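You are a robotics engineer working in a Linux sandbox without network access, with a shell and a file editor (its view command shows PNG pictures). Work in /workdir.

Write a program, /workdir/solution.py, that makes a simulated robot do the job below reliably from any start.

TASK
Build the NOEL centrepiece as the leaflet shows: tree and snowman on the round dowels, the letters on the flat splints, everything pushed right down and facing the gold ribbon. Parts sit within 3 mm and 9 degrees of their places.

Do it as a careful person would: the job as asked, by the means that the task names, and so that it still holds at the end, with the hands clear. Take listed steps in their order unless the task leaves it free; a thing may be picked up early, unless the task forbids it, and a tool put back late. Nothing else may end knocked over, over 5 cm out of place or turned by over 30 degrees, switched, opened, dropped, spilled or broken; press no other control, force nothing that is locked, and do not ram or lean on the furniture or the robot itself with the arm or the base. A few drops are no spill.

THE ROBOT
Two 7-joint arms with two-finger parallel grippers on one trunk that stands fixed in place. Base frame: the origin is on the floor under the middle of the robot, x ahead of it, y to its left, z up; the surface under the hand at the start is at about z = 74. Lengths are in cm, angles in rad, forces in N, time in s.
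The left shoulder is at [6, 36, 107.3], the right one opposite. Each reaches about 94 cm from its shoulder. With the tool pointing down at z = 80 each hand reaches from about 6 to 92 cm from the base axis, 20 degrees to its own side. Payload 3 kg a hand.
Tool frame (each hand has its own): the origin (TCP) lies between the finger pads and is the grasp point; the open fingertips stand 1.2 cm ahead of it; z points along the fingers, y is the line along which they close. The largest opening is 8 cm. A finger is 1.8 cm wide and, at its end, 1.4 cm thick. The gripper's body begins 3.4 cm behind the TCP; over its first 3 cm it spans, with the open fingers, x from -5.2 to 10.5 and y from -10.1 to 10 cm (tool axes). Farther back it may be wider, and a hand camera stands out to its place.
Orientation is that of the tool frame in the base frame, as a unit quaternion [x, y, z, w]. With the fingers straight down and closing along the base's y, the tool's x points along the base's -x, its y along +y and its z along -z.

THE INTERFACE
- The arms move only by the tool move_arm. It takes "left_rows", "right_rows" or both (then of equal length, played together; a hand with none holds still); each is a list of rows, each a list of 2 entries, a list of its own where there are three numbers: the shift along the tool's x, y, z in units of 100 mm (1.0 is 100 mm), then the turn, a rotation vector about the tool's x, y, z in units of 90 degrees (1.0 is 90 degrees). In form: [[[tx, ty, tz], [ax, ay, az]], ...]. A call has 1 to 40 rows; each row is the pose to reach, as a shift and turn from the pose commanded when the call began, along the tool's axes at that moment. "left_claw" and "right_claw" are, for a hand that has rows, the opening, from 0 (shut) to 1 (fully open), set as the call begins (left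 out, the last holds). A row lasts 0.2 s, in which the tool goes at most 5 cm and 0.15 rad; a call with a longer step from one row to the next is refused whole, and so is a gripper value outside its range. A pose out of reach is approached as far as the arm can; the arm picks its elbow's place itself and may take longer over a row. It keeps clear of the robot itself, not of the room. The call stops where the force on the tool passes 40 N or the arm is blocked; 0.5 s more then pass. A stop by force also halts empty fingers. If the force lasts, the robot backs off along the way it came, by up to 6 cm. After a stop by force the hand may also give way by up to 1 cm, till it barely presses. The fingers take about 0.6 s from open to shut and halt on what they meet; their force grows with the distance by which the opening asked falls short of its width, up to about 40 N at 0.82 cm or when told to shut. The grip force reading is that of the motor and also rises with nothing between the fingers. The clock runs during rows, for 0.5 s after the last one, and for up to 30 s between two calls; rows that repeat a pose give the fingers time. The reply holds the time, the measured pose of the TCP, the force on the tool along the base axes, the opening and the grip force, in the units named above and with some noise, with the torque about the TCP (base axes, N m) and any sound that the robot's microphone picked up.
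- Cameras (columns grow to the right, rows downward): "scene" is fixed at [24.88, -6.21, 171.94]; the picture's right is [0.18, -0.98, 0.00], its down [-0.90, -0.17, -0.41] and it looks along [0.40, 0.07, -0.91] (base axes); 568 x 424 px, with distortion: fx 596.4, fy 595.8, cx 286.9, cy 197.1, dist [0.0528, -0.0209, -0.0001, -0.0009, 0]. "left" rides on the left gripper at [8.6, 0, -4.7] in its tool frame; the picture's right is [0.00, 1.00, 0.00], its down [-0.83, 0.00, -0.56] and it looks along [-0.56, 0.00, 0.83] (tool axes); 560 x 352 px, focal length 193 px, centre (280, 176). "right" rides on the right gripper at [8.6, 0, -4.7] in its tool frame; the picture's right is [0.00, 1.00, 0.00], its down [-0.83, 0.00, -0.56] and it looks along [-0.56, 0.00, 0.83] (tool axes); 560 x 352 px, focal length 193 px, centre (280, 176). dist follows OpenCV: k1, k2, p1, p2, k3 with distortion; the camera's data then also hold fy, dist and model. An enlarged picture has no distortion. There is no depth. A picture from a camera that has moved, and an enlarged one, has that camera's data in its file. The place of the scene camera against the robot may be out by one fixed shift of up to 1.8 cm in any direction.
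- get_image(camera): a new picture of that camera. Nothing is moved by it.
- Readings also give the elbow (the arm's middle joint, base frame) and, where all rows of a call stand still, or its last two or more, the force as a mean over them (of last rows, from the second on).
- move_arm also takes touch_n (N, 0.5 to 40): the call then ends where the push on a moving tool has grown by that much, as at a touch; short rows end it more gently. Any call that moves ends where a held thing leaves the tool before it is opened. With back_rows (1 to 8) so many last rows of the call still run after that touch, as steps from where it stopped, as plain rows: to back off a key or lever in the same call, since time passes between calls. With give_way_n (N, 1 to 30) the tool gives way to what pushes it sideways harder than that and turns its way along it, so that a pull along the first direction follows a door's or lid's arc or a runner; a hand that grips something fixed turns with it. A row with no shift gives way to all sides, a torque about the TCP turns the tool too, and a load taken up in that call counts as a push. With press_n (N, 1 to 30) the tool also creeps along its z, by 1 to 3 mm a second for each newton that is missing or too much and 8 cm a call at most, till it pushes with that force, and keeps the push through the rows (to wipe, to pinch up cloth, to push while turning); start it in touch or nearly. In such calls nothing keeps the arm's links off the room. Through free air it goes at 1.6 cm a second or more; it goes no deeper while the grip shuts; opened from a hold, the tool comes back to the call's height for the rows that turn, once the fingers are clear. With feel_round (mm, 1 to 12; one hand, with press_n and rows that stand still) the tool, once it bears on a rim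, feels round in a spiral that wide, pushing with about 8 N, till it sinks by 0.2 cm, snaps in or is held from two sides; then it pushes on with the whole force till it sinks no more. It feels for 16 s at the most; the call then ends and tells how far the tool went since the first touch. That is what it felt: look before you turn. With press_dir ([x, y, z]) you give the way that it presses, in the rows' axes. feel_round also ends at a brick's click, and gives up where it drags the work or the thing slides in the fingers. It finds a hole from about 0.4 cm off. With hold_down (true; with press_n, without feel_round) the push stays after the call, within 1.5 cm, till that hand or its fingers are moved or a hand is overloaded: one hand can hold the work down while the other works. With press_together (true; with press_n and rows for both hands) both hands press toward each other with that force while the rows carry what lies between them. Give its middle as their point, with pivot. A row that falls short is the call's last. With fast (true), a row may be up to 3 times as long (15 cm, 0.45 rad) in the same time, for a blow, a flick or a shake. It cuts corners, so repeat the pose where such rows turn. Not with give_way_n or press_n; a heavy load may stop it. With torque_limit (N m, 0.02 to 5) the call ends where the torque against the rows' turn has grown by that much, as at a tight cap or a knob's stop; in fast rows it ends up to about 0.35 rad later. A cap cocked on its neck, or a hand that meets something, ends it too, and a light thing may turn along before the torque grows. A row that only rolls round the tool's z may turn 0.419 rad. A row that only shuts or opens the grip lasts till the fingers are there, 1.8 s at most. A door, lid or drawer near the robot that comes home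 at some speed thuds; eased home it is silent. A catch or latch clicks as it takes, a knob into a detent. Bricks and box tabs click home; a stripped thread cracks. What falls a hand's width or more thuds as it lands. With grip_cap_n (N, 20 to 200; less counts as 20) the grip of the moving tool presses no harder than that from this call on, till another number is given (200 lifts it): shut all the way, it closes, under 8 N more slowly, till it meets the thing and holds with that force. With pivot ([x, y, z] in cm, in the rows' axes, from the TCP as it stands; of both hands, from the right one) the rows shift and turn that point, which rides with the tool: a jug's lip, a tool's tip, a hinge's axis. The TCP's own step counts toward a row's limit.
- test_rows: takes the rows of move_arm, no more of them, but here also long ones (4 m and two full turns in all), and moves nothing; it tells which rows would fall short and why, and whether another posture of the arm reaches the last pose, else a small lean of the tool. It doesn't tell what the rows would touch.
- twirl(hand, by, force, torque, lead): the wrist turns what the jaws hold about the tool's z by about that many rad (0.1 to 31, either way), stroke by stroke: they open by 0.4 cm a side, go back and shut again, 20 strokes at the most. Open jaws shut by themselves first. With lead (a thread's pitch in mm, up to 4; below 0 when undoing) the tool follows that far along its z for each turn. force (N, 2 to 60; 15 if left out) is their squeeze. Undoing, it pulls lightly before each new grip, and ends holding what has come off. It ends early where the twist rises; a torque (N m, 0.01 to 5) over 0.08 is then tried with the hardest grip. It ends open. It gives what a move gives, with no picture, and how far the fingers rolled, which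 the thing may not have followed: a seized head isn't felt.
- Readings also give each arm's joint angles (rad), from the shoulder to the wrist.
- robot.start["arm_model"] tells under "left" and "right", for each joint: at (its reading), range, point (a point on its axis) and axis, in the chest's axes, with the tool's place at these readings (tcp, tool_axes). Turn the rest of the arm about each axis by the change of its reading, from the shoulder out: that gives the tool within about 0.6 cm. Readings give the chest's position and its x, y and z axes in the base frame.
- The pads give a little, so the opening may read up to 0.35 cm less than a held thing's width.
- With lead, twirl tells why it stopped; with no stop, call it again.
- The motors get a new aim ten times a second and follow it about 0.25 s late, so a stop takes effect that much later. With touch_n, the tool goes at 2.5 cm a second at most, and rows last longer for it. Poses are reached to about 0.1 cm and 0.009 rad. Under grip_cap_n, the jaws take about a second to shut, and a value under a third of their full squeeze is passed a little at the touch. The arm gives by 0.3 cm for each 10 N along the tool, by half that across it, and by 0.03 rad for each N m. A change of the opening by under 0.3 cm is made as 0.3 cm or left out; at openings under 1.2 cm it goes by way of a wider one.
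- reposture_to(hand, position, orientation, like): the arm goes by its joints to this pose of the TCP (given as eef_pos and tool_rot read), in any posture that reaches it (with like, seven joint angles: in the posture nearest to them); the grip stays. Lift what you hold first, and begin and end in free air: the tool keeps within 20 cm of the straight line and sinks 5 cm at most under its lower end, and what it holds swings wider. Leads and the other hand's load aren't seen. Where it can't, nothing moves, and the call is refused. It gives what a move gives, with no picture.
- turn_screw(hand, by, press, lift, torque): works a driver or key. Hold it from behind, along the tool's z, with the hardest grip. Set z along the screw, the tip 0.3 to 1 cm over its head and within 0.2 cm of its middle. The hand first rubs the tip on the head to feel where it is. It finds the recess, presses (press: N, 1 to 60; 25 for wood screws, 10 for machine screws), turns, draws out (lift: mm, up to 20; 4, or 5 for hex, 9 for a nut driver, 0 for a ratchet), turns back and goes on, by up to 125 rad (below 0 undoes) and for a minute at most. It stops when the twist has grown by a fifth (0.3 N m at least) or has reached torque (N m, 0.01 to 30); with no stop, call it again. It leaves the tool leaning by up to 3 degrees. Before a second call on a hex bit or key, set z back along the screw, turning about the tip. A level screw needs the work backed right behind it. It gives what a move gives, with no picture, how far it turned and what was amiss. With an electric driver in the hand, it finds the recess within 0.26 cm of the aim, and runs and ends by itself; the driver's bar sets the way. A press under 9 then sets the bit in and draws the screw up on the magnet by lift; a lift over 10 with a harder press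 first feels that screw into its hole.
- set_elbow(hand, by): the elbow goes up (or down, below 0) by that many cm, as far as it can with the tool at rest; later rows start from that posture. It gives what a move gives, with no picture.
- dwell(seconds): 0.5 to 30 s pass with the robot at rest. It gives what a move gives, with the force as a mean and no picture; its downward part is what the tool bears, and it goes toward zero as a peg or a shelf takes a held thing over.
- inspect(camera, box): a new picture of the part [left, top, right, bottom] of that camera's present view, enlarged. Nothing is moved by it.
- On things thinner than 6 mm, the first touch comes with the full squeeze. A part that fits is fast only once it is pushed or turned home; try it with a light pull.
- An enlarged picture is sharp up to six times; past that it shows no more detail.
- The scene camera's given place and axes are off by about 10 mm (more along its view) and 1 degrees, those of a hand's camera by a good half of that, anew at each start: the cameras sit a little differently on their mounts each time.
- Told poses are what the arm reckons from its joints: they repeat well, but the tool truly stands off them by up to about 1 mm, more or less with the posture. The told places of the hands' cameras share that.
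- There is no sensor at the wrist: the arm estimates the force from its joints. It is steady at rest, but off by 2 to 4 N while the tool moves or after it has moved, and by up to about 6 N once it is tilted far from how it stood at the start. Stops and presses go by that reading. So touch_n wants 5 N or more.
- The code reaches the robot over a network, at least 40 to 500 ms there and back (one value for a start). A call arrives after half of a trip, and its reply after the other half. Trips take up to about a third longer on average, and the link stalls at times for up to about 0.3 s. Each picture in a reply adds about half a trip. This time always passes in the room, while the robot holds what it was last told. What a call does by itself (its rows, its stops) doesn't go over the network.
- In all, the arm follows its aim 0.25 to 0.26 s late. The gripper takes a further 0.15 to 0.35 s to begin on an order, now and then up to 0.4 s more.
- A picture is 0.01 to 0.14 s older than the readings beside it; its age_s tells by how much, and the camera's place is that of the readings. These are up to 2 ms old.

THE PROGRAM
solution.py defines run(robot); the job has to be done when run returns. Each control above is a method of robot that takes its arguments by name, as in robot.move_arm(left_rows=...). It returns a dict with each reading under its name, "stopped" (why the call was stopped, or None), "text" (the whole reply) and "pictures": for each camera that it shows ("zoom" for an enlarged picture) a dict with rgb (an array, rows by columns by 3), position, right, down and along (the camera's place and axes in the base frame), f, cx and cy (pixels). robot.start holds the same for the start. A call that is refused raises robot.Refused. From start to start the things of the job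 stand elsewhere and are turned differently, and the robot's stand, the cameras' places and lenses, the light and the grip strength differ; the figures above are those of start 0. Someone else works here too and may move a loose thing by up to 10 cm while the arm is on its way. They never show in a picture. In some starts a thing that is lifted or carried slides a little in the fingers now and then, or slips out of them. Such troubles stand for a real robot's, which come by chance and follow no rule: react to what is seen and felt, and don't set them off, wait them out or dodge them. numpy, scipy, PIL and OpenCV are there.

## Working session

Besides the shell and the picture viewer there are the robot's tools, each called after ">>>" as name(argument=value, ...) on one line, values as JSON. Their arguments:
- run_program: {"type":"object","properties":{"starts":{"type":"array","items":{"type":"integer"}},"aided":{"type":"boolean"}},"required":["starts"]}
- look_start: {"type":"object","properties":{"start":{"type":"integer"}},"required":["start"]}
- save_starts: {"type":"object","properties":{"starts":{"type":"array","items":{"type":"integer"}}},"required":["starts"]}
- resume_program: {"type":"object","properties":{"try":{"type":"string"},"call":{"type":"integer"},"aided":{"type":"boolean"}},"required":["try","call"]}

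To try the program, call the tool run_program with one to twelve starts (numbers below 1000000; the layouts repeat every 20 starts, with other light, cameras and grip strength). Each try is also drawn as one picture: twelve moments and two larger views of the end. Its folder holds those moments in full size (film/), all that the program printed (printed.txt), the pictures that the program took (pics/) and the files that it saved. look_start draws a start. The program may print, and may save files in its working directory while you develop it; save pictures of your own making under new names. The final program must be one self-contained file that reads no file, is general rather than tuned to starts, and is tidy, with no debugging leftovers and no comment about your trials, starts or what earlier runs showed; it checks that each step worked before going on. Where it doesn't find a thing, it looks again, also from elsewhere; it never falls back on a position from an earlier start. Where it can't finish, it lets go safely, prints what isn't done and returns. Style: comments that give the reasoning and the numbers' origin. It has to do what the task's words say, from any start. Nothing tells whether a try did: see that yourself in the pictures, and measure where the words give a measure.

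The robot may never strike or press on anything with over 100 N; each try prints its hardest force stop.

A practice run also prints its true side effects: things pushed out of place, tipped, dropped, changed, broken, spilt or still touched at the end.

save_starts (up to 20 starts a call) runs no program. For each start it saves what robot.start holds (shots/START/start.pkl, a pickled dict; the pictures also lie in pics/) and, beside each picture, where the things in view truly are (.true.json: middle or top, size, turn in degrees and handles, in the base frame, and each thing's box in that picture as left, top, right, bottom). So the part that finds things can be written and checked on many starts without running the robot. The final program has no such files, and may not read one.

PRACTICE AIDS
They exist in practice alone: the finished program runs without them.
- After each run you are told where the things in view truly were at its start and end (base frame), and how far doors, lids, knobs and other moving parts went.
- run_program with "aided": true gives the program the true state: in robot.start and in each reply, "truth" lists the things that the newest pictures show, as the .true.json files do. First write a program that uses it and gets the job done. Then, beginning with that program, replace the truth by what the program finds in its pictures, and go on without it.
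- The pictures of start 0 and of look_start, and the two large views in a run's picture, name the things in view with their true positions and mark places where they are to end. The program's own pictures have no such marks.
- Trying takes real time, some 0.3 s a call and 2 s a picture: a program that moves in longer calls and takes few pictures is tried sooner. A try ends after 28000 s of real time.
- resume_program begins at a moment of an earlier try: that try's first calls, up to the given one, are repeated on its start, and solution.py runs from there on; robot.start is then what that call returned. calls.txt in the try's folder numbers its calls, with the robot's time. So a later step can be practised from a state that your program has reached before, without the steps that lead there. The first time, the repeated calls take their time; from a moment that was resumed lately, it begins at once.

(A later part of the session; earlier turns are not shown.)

```bash
cd /workdir/dev; cat src/e_bench.py
```

```text
# ---------------------------------------------------------------- what is on the table

UPRIGHT = [np.eye(3)]
LEANING = UPRIGHT + turns_about_z(turn(EX * 0.42), 8)  # a flat part may lie across the board's edge
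ALL_ROUND = np.arange(24) * np.pi / 12
ACROSS, ALONG = (np.pi / 2, -np.pi / 2), (0, np.pi)  # closing on a part's front and back, or on its sides
PITCHES = np.radians((0, 12, -12, 24, -24, 36, -36, 48, -48, 58, -58))
HOLE_DEPTH = 2.1

Grip = namedtuple("Grip", "tool width shut cost")  # the tool's pose in the part's frame


def grips(point, bearings, width, squash=None, cost=0.0, facing=0.0, pitches=PITCHES, short=0.0):
    """Ways to close across a width with the pads' middle at a point of a part, or so far short of it.
    Foam is squashed by so much; without a squash the jaws shut with their least force. Facing
    is the cost of a camera that can't see the part's front."""
    found = []
    for bearing, pitch in itertools.product(bearings, pitches):
        axes = turn(EZ * bearing) @ turn(EY * pitch) @ DOWN
        found.append(Grip(pose(point - (PAD_MIDDLE + short) * axes[:, 2], axes), width, width - squash if squash else 0,
                          cost + facing * (1 - np.cos(bearing)) / 2))
    return found


def any_way(point, bearings, width, squash=None, cost=0.0, short=0.0):
    """Grips from all round their closing line, for a part that has fallen. Where it lies aslant,
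    one finger would reach the ground first, so there are also some with just the fingertips."""
    return [grip for less in (0, 0.4)
            for grip in grips(point, bearings, width, squash, cost + 2 * less, pitches=ALL_ROUND, short=short + less)]


class Thing:
    """Something to be found in the pictures. Its pose is None as long as that is unknown."""

    def __init__(self, name, shape, stances):
        self.name, self.shape, self.stances = name, shape, stances
        self.pose = self.last_place = None
        self.mirages = []  # places where it seemed to be, until a closer look

    def place(self):
        """Where its middle is, or was last."""
        return self.last_place if self.pose is None else apply(self.pose, self.shape.middle)

    def lose(self):
        self.last_place, self.pose = self.place(), None


class Part(Thing):
    """A piece of the kit. Its seat is in the plinth's frame, on a peg or in a hole. It fits in
    that many turns (symmetry), and may be let go that far over its seat to slide down (slide).
    Its grips serve to seat it, its spare grips only to take it up and pass it on."""

    def __init__(self, name, shape, stances, symmetry, holds, spares, seat, peg=None, slide=0.0, foam=True):
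        super().__init__(name, shape, stances)
        self.symmetry, self.grips, self.spares, self.seat = symmetry, holds, spares, np.asarray(seat, float)
        self.peg, self.slide, self.foam = peg, slide, foam
        self.height, self.ball = shape.corners[:, 2].max(), shape.paint == "white"
        # How far it travels from its first touch of the peg or the hole to its seat.
        self.depth = peg.seat[2] + peg.height - self.seat[2] if peg else HOLE_DEPTH
        self.done = self.moved = False
        self.origin = None  # where it last stood on the board
        self.steps = self.aims = 0

    def turns(self, placed):
        """The poses that look the same as this one."""
        return [pose(placed[:3, 3], placed[:3, :3] @ axes) for axes in turns_about_z(np.eye(3), self.symmetry)]

    def end_for_end(self, placed):
        """A stick looks the same that way round, too."""
        return placed @ pose(EZ * self.height, turn(EY * np.pi))

    def forgo(self, grip):
        """Drops a grip that has failed; there are many like it."""
        self.grips, self.spares = ([other for other in group if other is not grip] for group in (self.grips, self.spares))

    def fallen(self):
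        return tilt_of(self.pose) > (0.3 if self.ball else 0.6)


def tier(name, shape, level, dowel):
    # The pads have to reach the rim, which is only 0.7 high. A deep squash squeezes big round
    # parts out sideways, so these get about 3 N. The palm meets the dowel before the lower tiers
    # are down: once they are 1.5 cm on, they slide the rest.
    width = 2 * shape.corners[:, 0].max()
    squash = min(0.18 * width, 0.8) if width > 3 else None
    holds = grips(EZ * 1.2, ALL_ROUND, width, squash) + grips(EZ * 1.45, ALL_ROUND, width, squash, 0.5)
    spares = any_way(EZ * 0.1, ALL_ROUND, width, squash or 0.5)
    return Part(name, shape, LEANING, 24, holds, spares, HOLES[0] + EZ * level, dowel, slide=7.3 - level)


def ball(name, shape, level, dowel, slide):
    """A ball is held across its middle. Fallen, any line through it will do that misses its flat ends."""
    middle, width = shape.pieces[0].middle, 2 * shape.corners[:, 1].max()
    holds = grips(middle, ALL_ROUND, width, 1.0, facing=0.8)
    spares = [grip._replace(tool=pose(middle, turn(swing(EY, line))) @ grip.tool)
              for grip in any_way(np.zeros(3), (0,), width, 1.0) for line in spiral(80) if abs(line[2]) < 0.8]
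    if shape is HEAD:  # the nose has to be between the pads, or beside them
        holds, spares = ([grip for grip in group if abs(grip.tool[0, 1]) < 0.72 or abs(grip.tool[0, 0]) > 0.55]
                         for group in (holds, spares))
    return Part(name, shape, UPRIGHT, 1, holds, spares, HOLES[1] + EZ * level, dowel, slide=slide)


def letter(name, shape, symmetry, splint, tops, sides):
    """A letter is seated by its faces at one of its tops. Its slot is only a fifth wider than the splint,
    so the squash has to be slight. Under whole pads the foam then yields at 2 N and creeps out; with its
    top edge on the pads it keeps its shape, and is held with 5 N. By its sides (middle, height, width)
    it holds only with a squash that shortens its slot too much, unless they are close together."""
    holds = [grip for u in tops for z in (5.6, 5.9) for grip in grips((0, -u, z), ACROSS, 2.0, 0.15, 0.2 * abs(u) + z - 5.6)]
    inside = shape.core[np.unique(shape.core[:, 1:].round(), axis=0, return_index=True)[1]]
    spares = [grip for _, y, z in inside if z < 3 for grip in any_way((0, y, z), ACROSS, 2.0, 0.6)]
    for u, z, width in sides:
        holds += grips((0, -u, z), ALONG, width, 0.15, 0.6) if width < 3 else []
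        spares += any_way((0, -u, z), ALONG, width, 0.85 if width > 3 else 0.45, 0.3, short=0.3)
    stances = turns_about_z(np.eye(3), 30 // symmetry, 2 * np.pi / symmetry)
    return Part(name, shape, stances, symmetry, holds, spares, splint.seat + EZ * HOLE_DEPTH, splint)


def stick(name, shape, symmetry, holds, heights, hole, slide):
    """Where it lies, the fingertips stop over it and feel the rest of their way down."""
    spares = [grip for z in heights for bearings, width in zip((ACROSS, ALONG), np.ptp(shape.corners, axis=0))
              for grip in grips(EZ * z, bearings, width, pitches=ACROSS, short=1.05)]
    return Part(name, shape, [], symmetry, holds, spares, hole - EZ * HOLE_DEPTH, slide=slide, foam=False)


def kit():
    """The parts in the leaflet's order. Among the splints and the letters that is free: the palm
    has no room beside the snowman, so the splint and the letter there are held by their sides,
    which needs an empty rack for the one and no neighbour for the other."""
    dowels = [stick(f"the {name}'s dowel", DOWEL, 24, grips(EZ * 8.8, ALL_ROUND, 0.6), (3.5, 5, 2), hole, 0.5)
              for name, hole in zip(("tree", "snowman"), HOLES)]
    splint_holds = grips(EZ * 3.0, ACROSS, 0.3) + grips(EZ * 3.0, ALONG, 0.8, cost=0.8)
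    n, o, e, l = (stick(f"the {name}'s splint", SPLINT, 2, splint_holds, (0.4,), hole, 0.6)
                  for name, hole in zip("NOEL", HOLES[2:]))
    tiers = [tier(f"the {size} tier", shape, 2 * k, dowels[0])
             for k, (size, shape) in enumerate(zip(("largest", "large", "small", "smallest"), TIERS))]
    star = Part("the star", STAR, turns_about_z(np.eye(3), 12, np.pi), 2,
                [grip for y, z in ((0, 3.2), (0, 3.7), (0.7, 3.4), (-0.7, 3.4))
                 for grip in grips((0, y, z), ACROSS, 1.0, cost=abs(y) + z - 3.2)],
                any_way(EZ * 0.7, np.add.outer(ALONG, (0, 0.1, -0.1)).ravel(), 2.24, short=0.35) + any_way(EZ * 0.2, ACROSS, 2.0, cost=0.3),
                HOLES[0] + EZ * 8, dowels[0], foam=False)
    body, head = ball("the body", BODY, 0, dowels[1], 4.0), ball("the head", HEAD, 4.5, dowels[1], 0.5)
    hat = Part("the hat", HAT, LEANING, 24,
               grips(EZ * 1.4, ALL_ROUND, 2.22) + grips(EZ * 1.7, ALL_ROUND, 2.22, cost=0.3),
               any_way(EZ * -0.25, ALL_ROUND, 3.4, 0.7) + any_way(EZ * 1.6, ALL_ROUND, 2.22, cost=0.2),
               HOLES[1] + EZ * 8, dowels[1])
    return [*dowels, *tiers, star, body, head, hat, o, n, e, l,
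            letter("the N", LETTER_N, 1, n, (0, 3.6), ((1.8, 5.0, 5.1), (1.8, 1.5, 5.1))),
            letter("the L", LETTER_L, 1, l, (-1.4,), ((-1.4, 5.6, 1.6), (0, 0.75, 4.4), (-1.4, 2.6, 1.6))),
            letter("the O", LETTER_O, 2, o, (0, -0.8, 0.8), ((0, 4.0, 5.1), (0, 2.2, 5.1))),
            letter("the E", LETTER_E, 1, e, (0, -1.35, 1.35), ((0, 5.3, 4.5), (0, 0.75, 4.5)))]


def overlap(a, b):
    """Whether two (shape, pose) pairs claim the same room. A thin shape also fits just inside
    the edge of a thick one of its paint, as a splint does in its rack."""
    (one, here), (other, there) = a, b
    middle = apply(inverse(there) @ here, one.middle)
    if np.linalg.norm(middle - other.middle) > one.radius + other.radius:
        return False
    return (other.holds(apply(inverse(there) @ here, one.core)) or one.holds(apply(inverse(here) @ there, other.core))
            or len(one.pieces) == 1 and any(piece.paint == one.paint and piece.distance(middle) < 0.05 for piece in other.pieces))


class Bench:
    """Where everything stands, as last seen."""
    CELL = 0.3
    SURE = 0.45  # a shape is there if this share of its edges shows; chance gives up to about a third

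    def __init__(self, plinth):
        self.frame = pose(plinth[:3, 3], turn(EZ * yaw_of(plinth)))
        self.parts = kit()
        self.leaflet = Thing("the leaflet", LEAFLET, [turn(EZ * yaw) for yaw in np.radians(np.arange(-21, 22, 1.5))])
        stances = turns_about_z(np.eye(3), 18, np.pi)
        # Each rack with what it holds and where.
        self.racks = [(Thing("the dowels' rack", DOWEL_RACK, stances), DOWEL, (1.92, -1.92)),
                      (Thing("the splints' rack", SPLINT_RACK, stances), SPLINT, (-3.9, -1.3, 1.3, 3.9))]
        self.things = [self.leaflet, *(rack for rack, _, _ in self.racks), *self.parts]

    def solids(self, *but):
        """The shape and pose of all that is known."""
        return [(BOARD, self.frame), (PLINTH, self.frame)] + [
            (thing.shape, thing.pose) for thing in self.things if thing.pose is not None and thing not in but]

    def relief(self, *but):
        return Relief(self.solids(*but), self.frame[2, 3] + TABLE_TOP)

    def off_board(self, points):
        """How far points lie outside the board, seen from above; below 0 if they are over it."""
        return np.max(np.abs(apply(inverse(self.frame), points)[..., :2] - (3, 0)) - (15, 38), -1)

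    def cells(self, low, high, cell):
        """Points on the table, the board and the plinth, in a rectangle of the plinth's frame."""
        grid = np.mgrid[low[0]:high[0]:cell, low[1]:high[1]:cell, :1].reshape(3, -1).T
        off_board, off_plinth = self.off_board(apply(self.frame, grid)), np.max(np.abs(grid[:, :2]) - (6.2, 12.8), 1)
        levels = ((TABLE_TOP, off_board > -1), (BOARD_TOP, (off_board < 1) & (off_plinth > 0)), (0, off_plinth < 1))
        return apply(self.frame, np.vstack([grid[where] + EZ * z for z, where in levels]))

    def seat(self, part):
        return self.frame @ pose(part.seat)

    def loose_near(self, part, distance):
        """The parts near one that stand free on the table."""
        return [other for other in self.parts if other.stances and not other.done and other is not part
                and other.pose is not None and np.linalg.norm(other.place() - part.place()) < distance]

    def turned(self, part):
        """How far a part is from facing the ribbon."""
        return min(abs(wrap(yaw_of(p) - yaw_of(self.frame))) for p in part.turns(part.pose)) if part.symmetry < 3 else 0

    def threaded(self, part):
        """Whether a part is on its peg or in its hole. A letter that is back to front has to come off again."""
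        x, y, z = apply(inverse(self.frame), part.pose[:3, 3]) - part.seat
        return (np.hypot(x, y) < 0.7 and -0.5 < z < part.depth - 0.2 and tilt_of(part.pose) < 0.35
                and (part.shape.paint != "red" or self.turned(part) < 1))

    def fit(self, thing, guess, views, **options):
        return fit(thing.shape, guess, views, self.solids(thing, self.leaflet)[1:], **options)

    def rests(self, shape, placed, relief):
        """Whether a shape lies on what is under it, with its weight between the points that bear."""
        points = apply(placed, shape.skin)
        gaps = points[:, 2] - relief.heights(points, 0.125)
        bearing = points[gaps < max(gaps.min(), -0.2) + 0.25] - points.mean(0)
        return gaps.min() < 0.5 and (bearing @ lathe([(1, 0)], 12).T).max(0).min() > -0.15

    def guesses(self, thing, cells, views):
        """Rough poses, in batches from the likely to the unlikely. A part that has gone from where it was
        may have fallen on any side, or against something, and seldom lands far off."""
        shape, standing = thing.shape, search(thing.shape, thing.stances, cells, views)
        if thing not in self.parts or thing.last_place is None or thing.ball:
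            yield standing
            return
        near = np.linalg.norm((cells - thing.last_place)[:, :2], axis=1) < 18
        lying = stances_on(resting_sides(shape), shape, thing.symmetry)
        yield standing + search(shape, lying, cells[near], views)
        yield search(shape, stances_on(spiral(80), shape, thing.symmetry), cells[near], views)
        yield search(shape, lying, cells[~near], views)

    def candidates(self, thing, cells, views):
        """Scored poses for a thing that clash with nothing known."""
        shape, relief, found = thing.shape, self.relief(), []
        for batch in self.guesses(thing, cells, views):
            for guess in batch:
                chosen = best_views(views, apply(guess, shape.middle))
                placed, score, seen = self.fit(thing, guess, chosen, spread=(0.5, 0.5, 0.5, 0.2, 0.2, 0.2))
                score -= 0.15 * (not self.rests(shape, placed, relief))
                if (score > self.SURE and seen > 3 * shape.radius
                        and not any(overlap((shape, placed), solid) for solid in self.solids())
                        and not any(np.linalg.norm(apply(placed, shape.middle) - place) < 1 for place in thing.mirages)):
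                    found.append((score, thing, placed))
            if any(entry[0] > 1.6 * self.SURE for entry in found):
                break
        return sorted(found, key=lambda entry: -entry[0])[:6]

    def find_leaflet(self, views):
        cells = self.cells((24, -20), (44, 20), 0.5)
        fits = [fit(LEAFLET, guess, views, reaches=(1, 0.6, 0.3, 0.2), spread=(1, 1, 0.1, 0.005, 0.005, 0.05))
                for guess in search(LEAFLET, self.leaflet.stances, cells, views, tile=40)]
        placed, score, _ = max(fits, key=lambda entry: entry[1], default=(None, 0, 0))
        if score > self.SURE:
            self.leaflet.pose = placed

    def find_in_racks(self, views):
        for rack, shape, places in self.racks:
            sticks = [part for part in self.parts if part.shape is shape]
            for guess in (rack.pose @ pose((0, y, 0)) for y in places if rack.pose is not None):
                missing = next((part for part in sticks if part.pose is None), None)
                if missing and not any(part.pose is not None and overlap((shape, guess), (shape, part.pose)) for part in sticks):
                    placed, score, _ = self.fit(missing, guess, best_views(views, apply(guess, shape.middle)),
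                                                spread=(0.1, 0.1, 0.1, 0.04, 0.04, 0.05), pivot=np.zeros(3))
                    if score > self.SURE:
                        missing.pose = placed

    def find_on_seats(self, views):
        """A part that was lost sight of may be on its seat after all."""
        for part in self.parts:
            if part.pose is None and part.last_place is not None and (not part.peg or part.peg.done):
                chosen = best_views(views, apply(self.seat(part), part.shape.middle))
                fits = [self.fit(part, shifted(self.seat(part), EZ * z), chosen, spread=(0.2, 0.2, 0.3, 0.05, 0.05, 0.15))
                        for z in np.arange(0, part.depth, 0.5)]
                placed, score, seen = max(fits, key=lambda entry: entry[1])
                if score > 1.3 * self.SURE and seen > 3 * part.shape.radius:
                    part.pose = self.refined(part, placed, chosen)[0]

    def find(self, views):
        """Looks for all that is missing. A small letter or tier also fits on a bigger one, so things of
        one paint are shared out among their candidates together."""
        if self.leaflet.pose is None:
            self.find_leaflet(views)
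        # Whatever moved one thing may have moved others. Past 35 cm a view is out by more than they may have.
        for thing in self.things[1:]:
            if thing.pose is not None and thing.stances and not getattr(thing, "done", False):
                near = [view for view in best_views(views, thing.place()) if view.scale(thing.place()) > view.f / 35]
                self.refit(thing, near * (len(near) > 1), False)
        self.find_on_seats(views)
        self.find_in_racks(views)
        missing = [thing for thing in self.things[1:] if thing.pose is None and (thing.stances or thing.last_place is not None)]
        ground = self.cells((-18, -50), (32, 50), self.CELL)
        tops = np.c_[ground[:, :2], self.relief(self.leaflet).heights(ground)]  # what falls may land on another thing
        ground = np.vstack([ground, tops[tops[:, 2] > ground[:, 2] + 1]])
        for paint in dict.fromkeys(thing.shape.paint for thing in missing):
            cells = painted_cells(paint, ground, views, self.CELL, self.solids())
            options = [self.candidates(thing, cells, views) for thing in missing if thing.shape.paint == paint]
            shares = ([entry for entry in share if entry] for share in itertools.product(*([*o, None] for o in options)))
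            for share in sorted(shares, key=lambda share: -sum(entry[0] for entry in share)):
                if not any(overlap((a.shape, here), (b.shape, there))
                           for (_, a, here), (_, b, there) in itertools.combinations(share, 2)):
                    for _, thing, placed in share:
                        thing.pose = placed
                    break
        for thing in (thing for thing in missing if thing.pose is not None):
            thing.pose = self.settled(thing, self.refined(thing, thing.pose, best_views(views, thing.place()))[0])
        self.find_in_racks(views)

    def refined(self, thing, placed, views):
        """A pose that is nearly right, fitted closely, and its score."""
        def closely(guess):
            return self.fit(thing, guess, views, reaches=(0.25, 0.15, 0.1), spread=(0.2, 0.2, 0.2, 0.1, 0.1, 0.1), slack=0.03)[:2]

        shape = thing.shape
        if shape.paint == "red":  # half a turn out, a letter still fits with two thirds of its edges
            twins = [closely(placed @ pose(shape.middle, turn(half)) @ pose(-shape.middle)) for half in np.pi * np.eye(3)]
            placed = max((placed, closely(placed)[1] + 0.03), *twins, key=lambda entry: entry[1])[0]
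        if shape.paint in ("white", "red"):
            placed = best_turn(shape, placed, views, self.solids(thing))
        return closely(placed)

    @staticmethod
    def settled(thing, placed):
        """A thing that seems to lean by under 7 degrees stands upright. A round one that doesn't
        is taken to have its y axis level, as its grips are laid out from there."""
        if not thing.stances and placed[2, 2] < 0:
            placed = thing.end_for_end(placed)
        axes, up = placed[:3, :3], placed[:3, 2]
        if tilt_of(placed) < 0.12:
            axes = turn(EZ * yaw_of(placed))
        elif getattr(thing, "symmetry", 1) > 2:
            level = unit(np.cross(EZ, up + 1e-6 * EX))
            axes = np.c_[np.cross(level, up), level, up]
        return squared(pose(apply(placed, thing.shape.middle), axes) @ pose(-thing.shape.middle))

    def refit(self, thing, views, close=True):
        """Fits a thing where it last stood. Returns whether it is there; one that is hidden is taken to be."""
        placed, score, seen = self.fit(thing, thing.pose, views, spread=(0.3, 0.3, 0.07, 0.03, 0.03, 0.1), slack=0.02)
        if seen > 2 * thing.shape.radius:
            if score < 0.75 * self.SURE:
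                thing.lose()
            elif close or gap(placed, thing.pose)[0] > 0.3:
                thing.pose = placed
        return thing.pose is not None

    def faults(self, part):
        """What is wrong with a part's pose, by the task's 3 mm and 9 degrees less what a fit may be out."""
        off = apply(inverse(self.frame), part.place()) - part.seat - part.shape.middle
        return [text for text, wrong in (("not pushed down", abs(off[2]) > 0.3), ("off its place", np.hypot(*off[:2]) > 0.45),
                                         ("turned", self.turned(part) > 0.11), ("leaning", tilt_of(part.pose) > 0.14)) if wrong]
```

```bash
cd /workdir/dev; sed -n 268,350p src/g_job.py; cat src/f_plan.py
```

```text
            if plan.cost > limit or len(tried) == 15:
                break
            if any(other is arm and gap(grasp, a)[1] + gap(release, b)[1] < 0.2 for other, a, b in tried):
                continue
            tried.append((arm, grasp, release))
            self.call(arm)
            load, hover = Load(part, plan.grip, inverse(plan.grip.tool)), shifted(release, EZ * (part.depth + 4 - plan.rise))
            if arm.reaches(*self.over(arm, shifted(grasp, EZ * HOVER)), grasp,
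                           *self.route(arm, grasp, hover, load, self.bench.relief(part)), release):
                return plan
        return None

    def detour(self, planner, limit):
        """A plan that stands a part elsewhere, from where it can be seated."""
        part = planner.part
        grasps = planner.grasps(part.pose, part.grips + (part.spares if part.fallen() else []))
        for spot in planner.free_spots():
            firsts = filter(None, (planner.plans(grasps, [goal]) for goal in planner.stood_on(spot)))
            legs = [(first, planner.to_seat(first[0].goal)) for first in firsts]
            for first, second in sorted(filter(all, legs), key=lambda leg: leg[0][0].cost + 2 * leg[1][0].cost)[:3]:
                plan = first[0].cost < limit and self.feasible(second, limit) and self.feasible(first, limit)
                if plan:
                    return plan
        return None

    def clearing(self, part, limit):
        """A plan that takes the neighbour away that hinders the fingers most."""
        options = []
        for other in self.bench.loose_near(part, 12):
            planner = Planner(self.bench, self.arms, part, other)
            cost = next((plan.cost for plan in itertools.chain(planner.to_seat(part.pose), planner.relays())), np.inf)
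            if cost <= limit:
                options.append((cost, np.linalg.norm(other.place() - part.place()), other))
        for *_, other in sorted(options, key=lambda option: option[:2]):
            mover = Planner(self.bench, self.arms, other)
            goals = [goal for spot in mover.free_spots(8) if np.linalg.norm(spot - part.place()) > 10
                     for goal in mover.stood_on(spot)]
            plan = self.feasible(mover.plans(mover.grasps(other.pose, other.grips), goals), limit)
            if plan:
                return plan
        return None

    def shifting(self, planner):
        """A plan that lays a part in the open, where more grips have room. It lies as it does now,
        but for a ball: that can only be seated by its sides, so these are brought level."""
        part = planner.part
        spots, stances = [s for s in planner.free_spots() if np.linalg.norm(s - part.place()) > 5], [part.pose[:3, :3]]
        if part.ball:
            spots, stances = spots[:1], [turn(swing(down, -EZ)) for down in spiral(60) if abs(down[1]) < 0.4 and down[0] > -0.6]
        goals = [part.shape.set_on(spot, axes) for spot in spots for stance in stances for axes in turns_about_z(stance, 8)]
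        return self.feasible(planner.plans(planner.grasps(part.pose, part.grips + part.spares)[:40], goals, 1.0))

    def next_step(self, part):
        """The plan that seats a part. Where that is tight or out of reach, one that makes it much easier, or None."""
        planner = Planner(self.bench, self.arms, part)
        plan = self.feasible(planner.to_seat(part.pose))
        if not self.bench.threaded(part) and (not plan or plan.cost > 3.2 and not part.moved):
            limit = plan.cost - 1.2 if plan else 100
            plan = (self.feasible(planner.relays(), limit) or part.stances and self.detour(planner, limit)
                    or self.clearing(part, limit) or plan or (None if part.moved else self.shifting(planner)))
        return plan

    def approach(self, plan):
        """Brings the open fingers round a part."""
        arm, part, grip, bench = plan.arm, plan.part, plan.grip, self.bench
        part.pose = plan.start
        self.call(arm)
        self.travel(arm, shifted(part.pose @ grip.tool, EZ * HOVER), opening=plan.opening)
        # Someone may have moved things meanwhile: look before going down, and again before closing.
        wide, views = arm.picture(), [arm.picture(around(apply(part.pose, part.shape.corners), 1.5))]
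        if not all([*(bench.refit(other, [wide], False) for other in bench.loose_near(part, 14)), bench.refit(part, views)]):
            raise Mishap("something has been moved")
        grasp = part.pose @ grip.tool
        # From so near, things are known twice as well as when the grip was chosen.
        if Planner(bench, [arm], part).has_room(grasp, grip, plan.opening, Relief([(part.shape, part.pose)], 0), 0.5):
            arm.move(at_height(grasp, arm.aim[2, 3]), shifted(grasp, EZ * 4))
            if not arm.attempt(grasp, step=0.5, touch_n=TOUCH_FORCE) or arm.measured[2, 3] < grasp[2, 3] + 0.2:
                return
        part.forgo(grip)
        raise Mishap("the fingers have no room")

    def take(self, plan):
        """Closes on a part, anew until the grip is steady and central: a ball may dodge the pads."""
# ---------------------------------------------------------------- choosing a grip

# Start and goal are the part's poses. The hand opens to `opening`, and lets go `rise` over the goal.
# A plan whose goal is its start only takes the part up, to pass it to the other hand.
Plan = namedtuple("Plan", "cost arm part grip opening start goal rise")
TOUCH, GAP = 0.25, 0.18  # the hand keeps at least this far from things: sideways, and over them
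LET_GO = 0.3  # how far each finger opens past a part to let it go
STAND_OFF = 18  # a hand that has drawn back so far is clear of the other one, however that is turned
MEETING = (54, 0, 105)  # between the shoulders, and half a palm's length over the finished tree


def crowding(relief, points):
    """A cost for coming close to things."""
    return sum(cost for berth, cost in ((0.5, 1.0), (0.75, 0.4), (1.25, 0.2)) if relief.rise(points, berth) > 0)


def trail(points, step):
    """Points of a hand, with where they are as it comes or leaves along its fingers."""
    return np.vstack([points - EZ * step * k for k in range(3)])


def by_cost(plans):
    return sorted((plan for plan in plans if plan.cost < np.inf), key=lambda plan: plan.cost)


class Planner:
    """Weighs the ways to take one part from one pose to another."""

    def __init__(self, bench, arms, part, *without):
        self.bench, self.arms, self.part = bench, arms, part
        self.around = bench.relief(part, *without)
        self.hands, self.releases, self.seatings = {}, {}, {}

    def hand(self, tool, *openings):
        if openings not in self.hands:
            self.hands[openings] = hand_points(*openings)
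        return apply(tool, self.hands[openings])

    def has_room(self, tool, grip, opening, itself, margin=1.0):
        """Whether the hand can get round the part and close, with a share of its usual margins."""
        points, closed = self.hand(tool, opening), self.hand(tool, grip.width)
        return max(self.around.rise(points, margin * TOUCH), self.around.rise(closed, 0), itself.rise(points, 0)) < -margin * GAP

    def grasps(self, start, grips):
        """A plan to take the part up from a pose, for each arm and each of the grips that has room."""
        itself, found = Relief([(self.part.shape, start)], 0), []
        for grip in grips:
            tool, options = start @ grip.tool, []
            for room, cost in ((0.7, 0), (0.4, 0.5)) if -tool[2, 2] > np.cos(STEEPEST) else ():
                opening = min(grip.width + 2 * room, FULL_OPENING)
                if self.has_room(tool, grip, opening, itself):
                    options.append((grip.cost + cost + crowding(self.around, self.hand(tool, opening)), opening))
            if options:
                cost, opening = min(options)
                found += [Plan(cost + arm.strain(tool), arm, self.part, grip, opening, start, start, 0) for arm in self.arms]
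        return by_cost(found)

    def release(self, arm, tool, grip, slide):
        """The cost of letting go with the tool at a pose, and how far it has to stay above that."""
        key = (np.round(tool, 2) + 0.0).tobytes(), grip.width, slide
        if key not in self.releases:
            points = self.hand(tool, grip.width, grip.width + 2 * LET_GO)
            rise = max(self.around.rise(points, TOUCH) + GAP, 0)
            cost = 0.1 * rise + crowding(self.around, points + EZ * (rise + GAP)) if rise <= slide else np.inf
            self.releases[key] = {other: (cost + other.strain(shifted(tool, EZ * rise)), rise) for other in self.arms}
        return self.releases[key][arm]

    def plans(self, grasps, goals, slide=0.0):
        """The ways from any of the grasps to any of the goals, the best first."""
        found = []
        for plan, goal in itertools.product(grasps, goals):
            if -(goal @ plan.grip.tool)[2, 2] > np.cos(STEEPEST):
                cost, rise = self.release(plan.arm, goal @ plan.grip.tool, plan.grip, slide)
                found.append(plan._replace(cost=plan.cost + cost, goal=goal, rise=rise))
        return by_cost(found)

    def seating(self, grasps):
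        return self.plans(grasps, self.part.turns(self.bench.seat(self.part)), self.part.slide)

    def to_seat(self, start):
        return self.seating(self.grasps(start, self.part.grips))

    def free_spots(self, count=4):
        """Points on the board with the most room round them, near ones first, 5 cm apart or more."""
        bench = self.bench
        cells = apply(bench.frame, np.mgrid[-8:15:1.0, -34:35:1.0, BOARD_TOP:0:9].reshape(3, -1).T)
        vacant = np.uint8(self.around.grown[0] < cells[0, 2] + 0.1)
        room = cv2.distanceTransform(vacant, cv2.DIST_L2, 5)[tuple(self.around.cells(cells).T)] * Relief.CELL
        merit = np.minimum(room, 7) - 0.1 * np.linalg.norm(cells - self.part.place(), axis=1)
        spots = []
        for k in np.argsort(-merit):
            if room[k] > 4 and len(spots) < count and all(np.linalg.norm(cells[k] - spot) >= 5 for spot in spots):
                spots.append(cells[k])
        return spots

    def stood_on(self, spot):
        """The part standing on a spot, in eight turns."""
        return [self.part.shape.set_on(spot, axes) for axes in turns_about_z(np.eye(3), 8)]

    # ------------------------------------------------------------ where no grip has room

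    def ways_out(self):
        """(cost, shift) for the straight ways on which the part can slide, those that end in the open first."""
        points, found = apply(self.part.pose, self.part.shape.skin), []
        ground = points[:, 2].min()
        for way in lathe([(1, 0)], 16):
            for length in range(1, 3 if self.part.ball else 7):  # a ball would roll out from under the fingers
                moved = points + way * length
                # The table may end a few cm past the board.
                here, there = (self.bench.off_board(p.mean(0)) for p in (points, moved))
                if self.around.rise(moved, 0) > 0.3 or there > max(here, 2.5):
                    break
                tight = sum(self.around.heights(moved, berth).max() > ground + 0.4 for berth in (1, 2, 3))
                falls = self.around.heights(moved).min() < ground - 0.4
                found.append((tight + 1.5 * falls + 0.1 * abs(length - 3), way * length))
        return sorted(found, key=lambda entry: entry[0])

    def touches(self):
        """(cost, arm, tool pose) for the ways to set the shut fingertips on the part, over its weight if they can."""
        itself, found = Relief([(self.part.shape, self.part.pose)], 0), []
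        weight = apply(self.part.pose, self.part.shape.skin.mean(0))
        sole = np.mgrid[-0.6:0.7:0.2, -1.2:1.3:0.2, 1.2:2].reshape(3, -1).T  # the fingers' ends, less a rim of 3 mm
        for shift, yaw, lean in itertools.product(np.mgrid[-1.2:1.3:0.6, -1.2:1.3:0.6, :1].reshape(3, -1).T, ALL_ROUND[::2],
                                                  (0 * EX, *lathe([(0.3, 0)], 4))):
            tool = tool_pose(weight + shift, yaw, lean)
            tool = shifted(tool, EZ * itself.rise(self.hand(tool, 0), 0))
            points = apply(tool, sole)
            bearing = points[points[:, 2] - itself.heights(points) < 0.15]
            if len(bearing) and self.around.rise(self.hand(tool, 0), TOUCH) < 0:
                cost = np.linalg.norm((bearing.mean(0) - weight)[:2]) + 2 / len(bearing) + crowding(self.around, self.hand(tool, 0) + EZ * GAP)
                found += [(cost + arm.strain(tool), arm, tool) for arm in self.arms]
        return sorted((entry for entry in found if entry[0] < np.inf), key=lambda entry: entry[0])

    def drags(self):
        """(arm, tool pose, shift) for the ways to drag the part under the fingertips, the best first."""
        pairs = itertools.product(self.ways_out(), self.touches()[:40])
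        for (_, shift), (_, arm, tool) in sorted(pairs, key=lambda pair: pair[0][0] + pair[1][0]):
            if all(self.around.rise(self.hand(tool, 0) + share * shift, TOUCH) < 0 for share in (0.25, 0.5, 0.75, 1)):
                yield arm, tool, shift

    # ------------------------------------------------------------ from hand to hand

    def takers(self, giver, grip, held, margin):
        """Plans by which the other hand can take the part out of a grip and seat it, the best first."""
        part, taker = self.part, next(arm for arm in self.arms if arm is not giver)
        if taker not in self.seatings:
            plans = self.seating([Plan(g.cost, taker, part, g, g.width + 1.2, None, None, 0) for g in part.grips])
            self.seatings[taker] = by_cost({id(plan.grip): plan for plan in reversed(plans)}.values())
        fingers = KDTree(trail(finger_points(grip.shut or grip.width, grip.width + 2 * LET_GO), 1.5))
        body = KDTree(trail(HAND_SKIN, 3))
        for plan in self.seatings[taker]:
            tool = held @ plan.grip.tool
            if tool[2, 2] < 0.2:  # the hands come from sides that are about a right angle apart, or more
                tips = apply(tool, trail(finger_points(plan.opening, plan.grip.shut or plan.grip.width), 1.5))
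                # Each tool stands 1 mm off its reading, and 0.01 rad, which tells at the palms' ends.
                if not any(np.isfinite(tree.query(points, distance_upper_bound=berth + margin)[0]).any() for tree, points, berth in (
                        (fingers, tips, 0.25), (body, tips, 0.5), (fingers, apply(tool, HAND_SKIN), 0.5),
                        (body, apply(tool, trail(HAND_SKIN, 3)), 0.6))):
                    if part.shape.distance(apply(plan.grip.tool, trail(hand_points(plan.opening), 1.5))).min() > 0.15:
                        yield plan

    def meetings(self, giver, grip, held, margin=0.0):
        """(cost, the giver's tool pose, the taker's plan) for the ways to meet, the easiest first.
        Each hand points towards the other, so that the arms don't cross."""
        found = []
        for plan in itertools.islice(self.takers(giver, grip, held, margin), 8):
            for lean, bearing, yaw in itertools.product(np.arange(0.3, 1.6, 0.21), (0, 0.4), ALL_ROUND):
                mine = tool_pose(MEETING, yaw, turn(EZ * bearing * giver.side) @ EX * -lean * giver.side)
                theirs = mine @ held @ plan.grip.tool
                if theirs[1, 2] * giver.side > 0.25 and theirs[0, 2] > -0.2:
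                    strain = sum(arm.strain(tool @ pose(EZ * -back), 1.6, 0.9)
                                 for arm, tool in ((giver, mine), (plan.arm, theirs)) for back in (0, STAND_OFF))
                    found.append((plan.cost + 0.15 * strain, mine, plan))
        return sorted((entry for entry in found if entry[0] < np.inf), key=lambda entry: entry[0])

    def relays(self):
        """Plans to take a fallen part up so that the other hand can get at it, the best first."""
        part = self.part
        starts = [part.pose] if part.stances else [part.pose, part.end_for_end(part.pose)]
        plans = by_cost(plan for start in starts if part.fallen() for plan in self.grasps(start, part.spares))
        for margin, plan in itertools.product((0.3, 0), plans[:60]):  # the part may shift as the jaws close
            if self.meetings(plan.arm, plan.grip, inverse(plan.grip.tool), margin):
                yield plan
```

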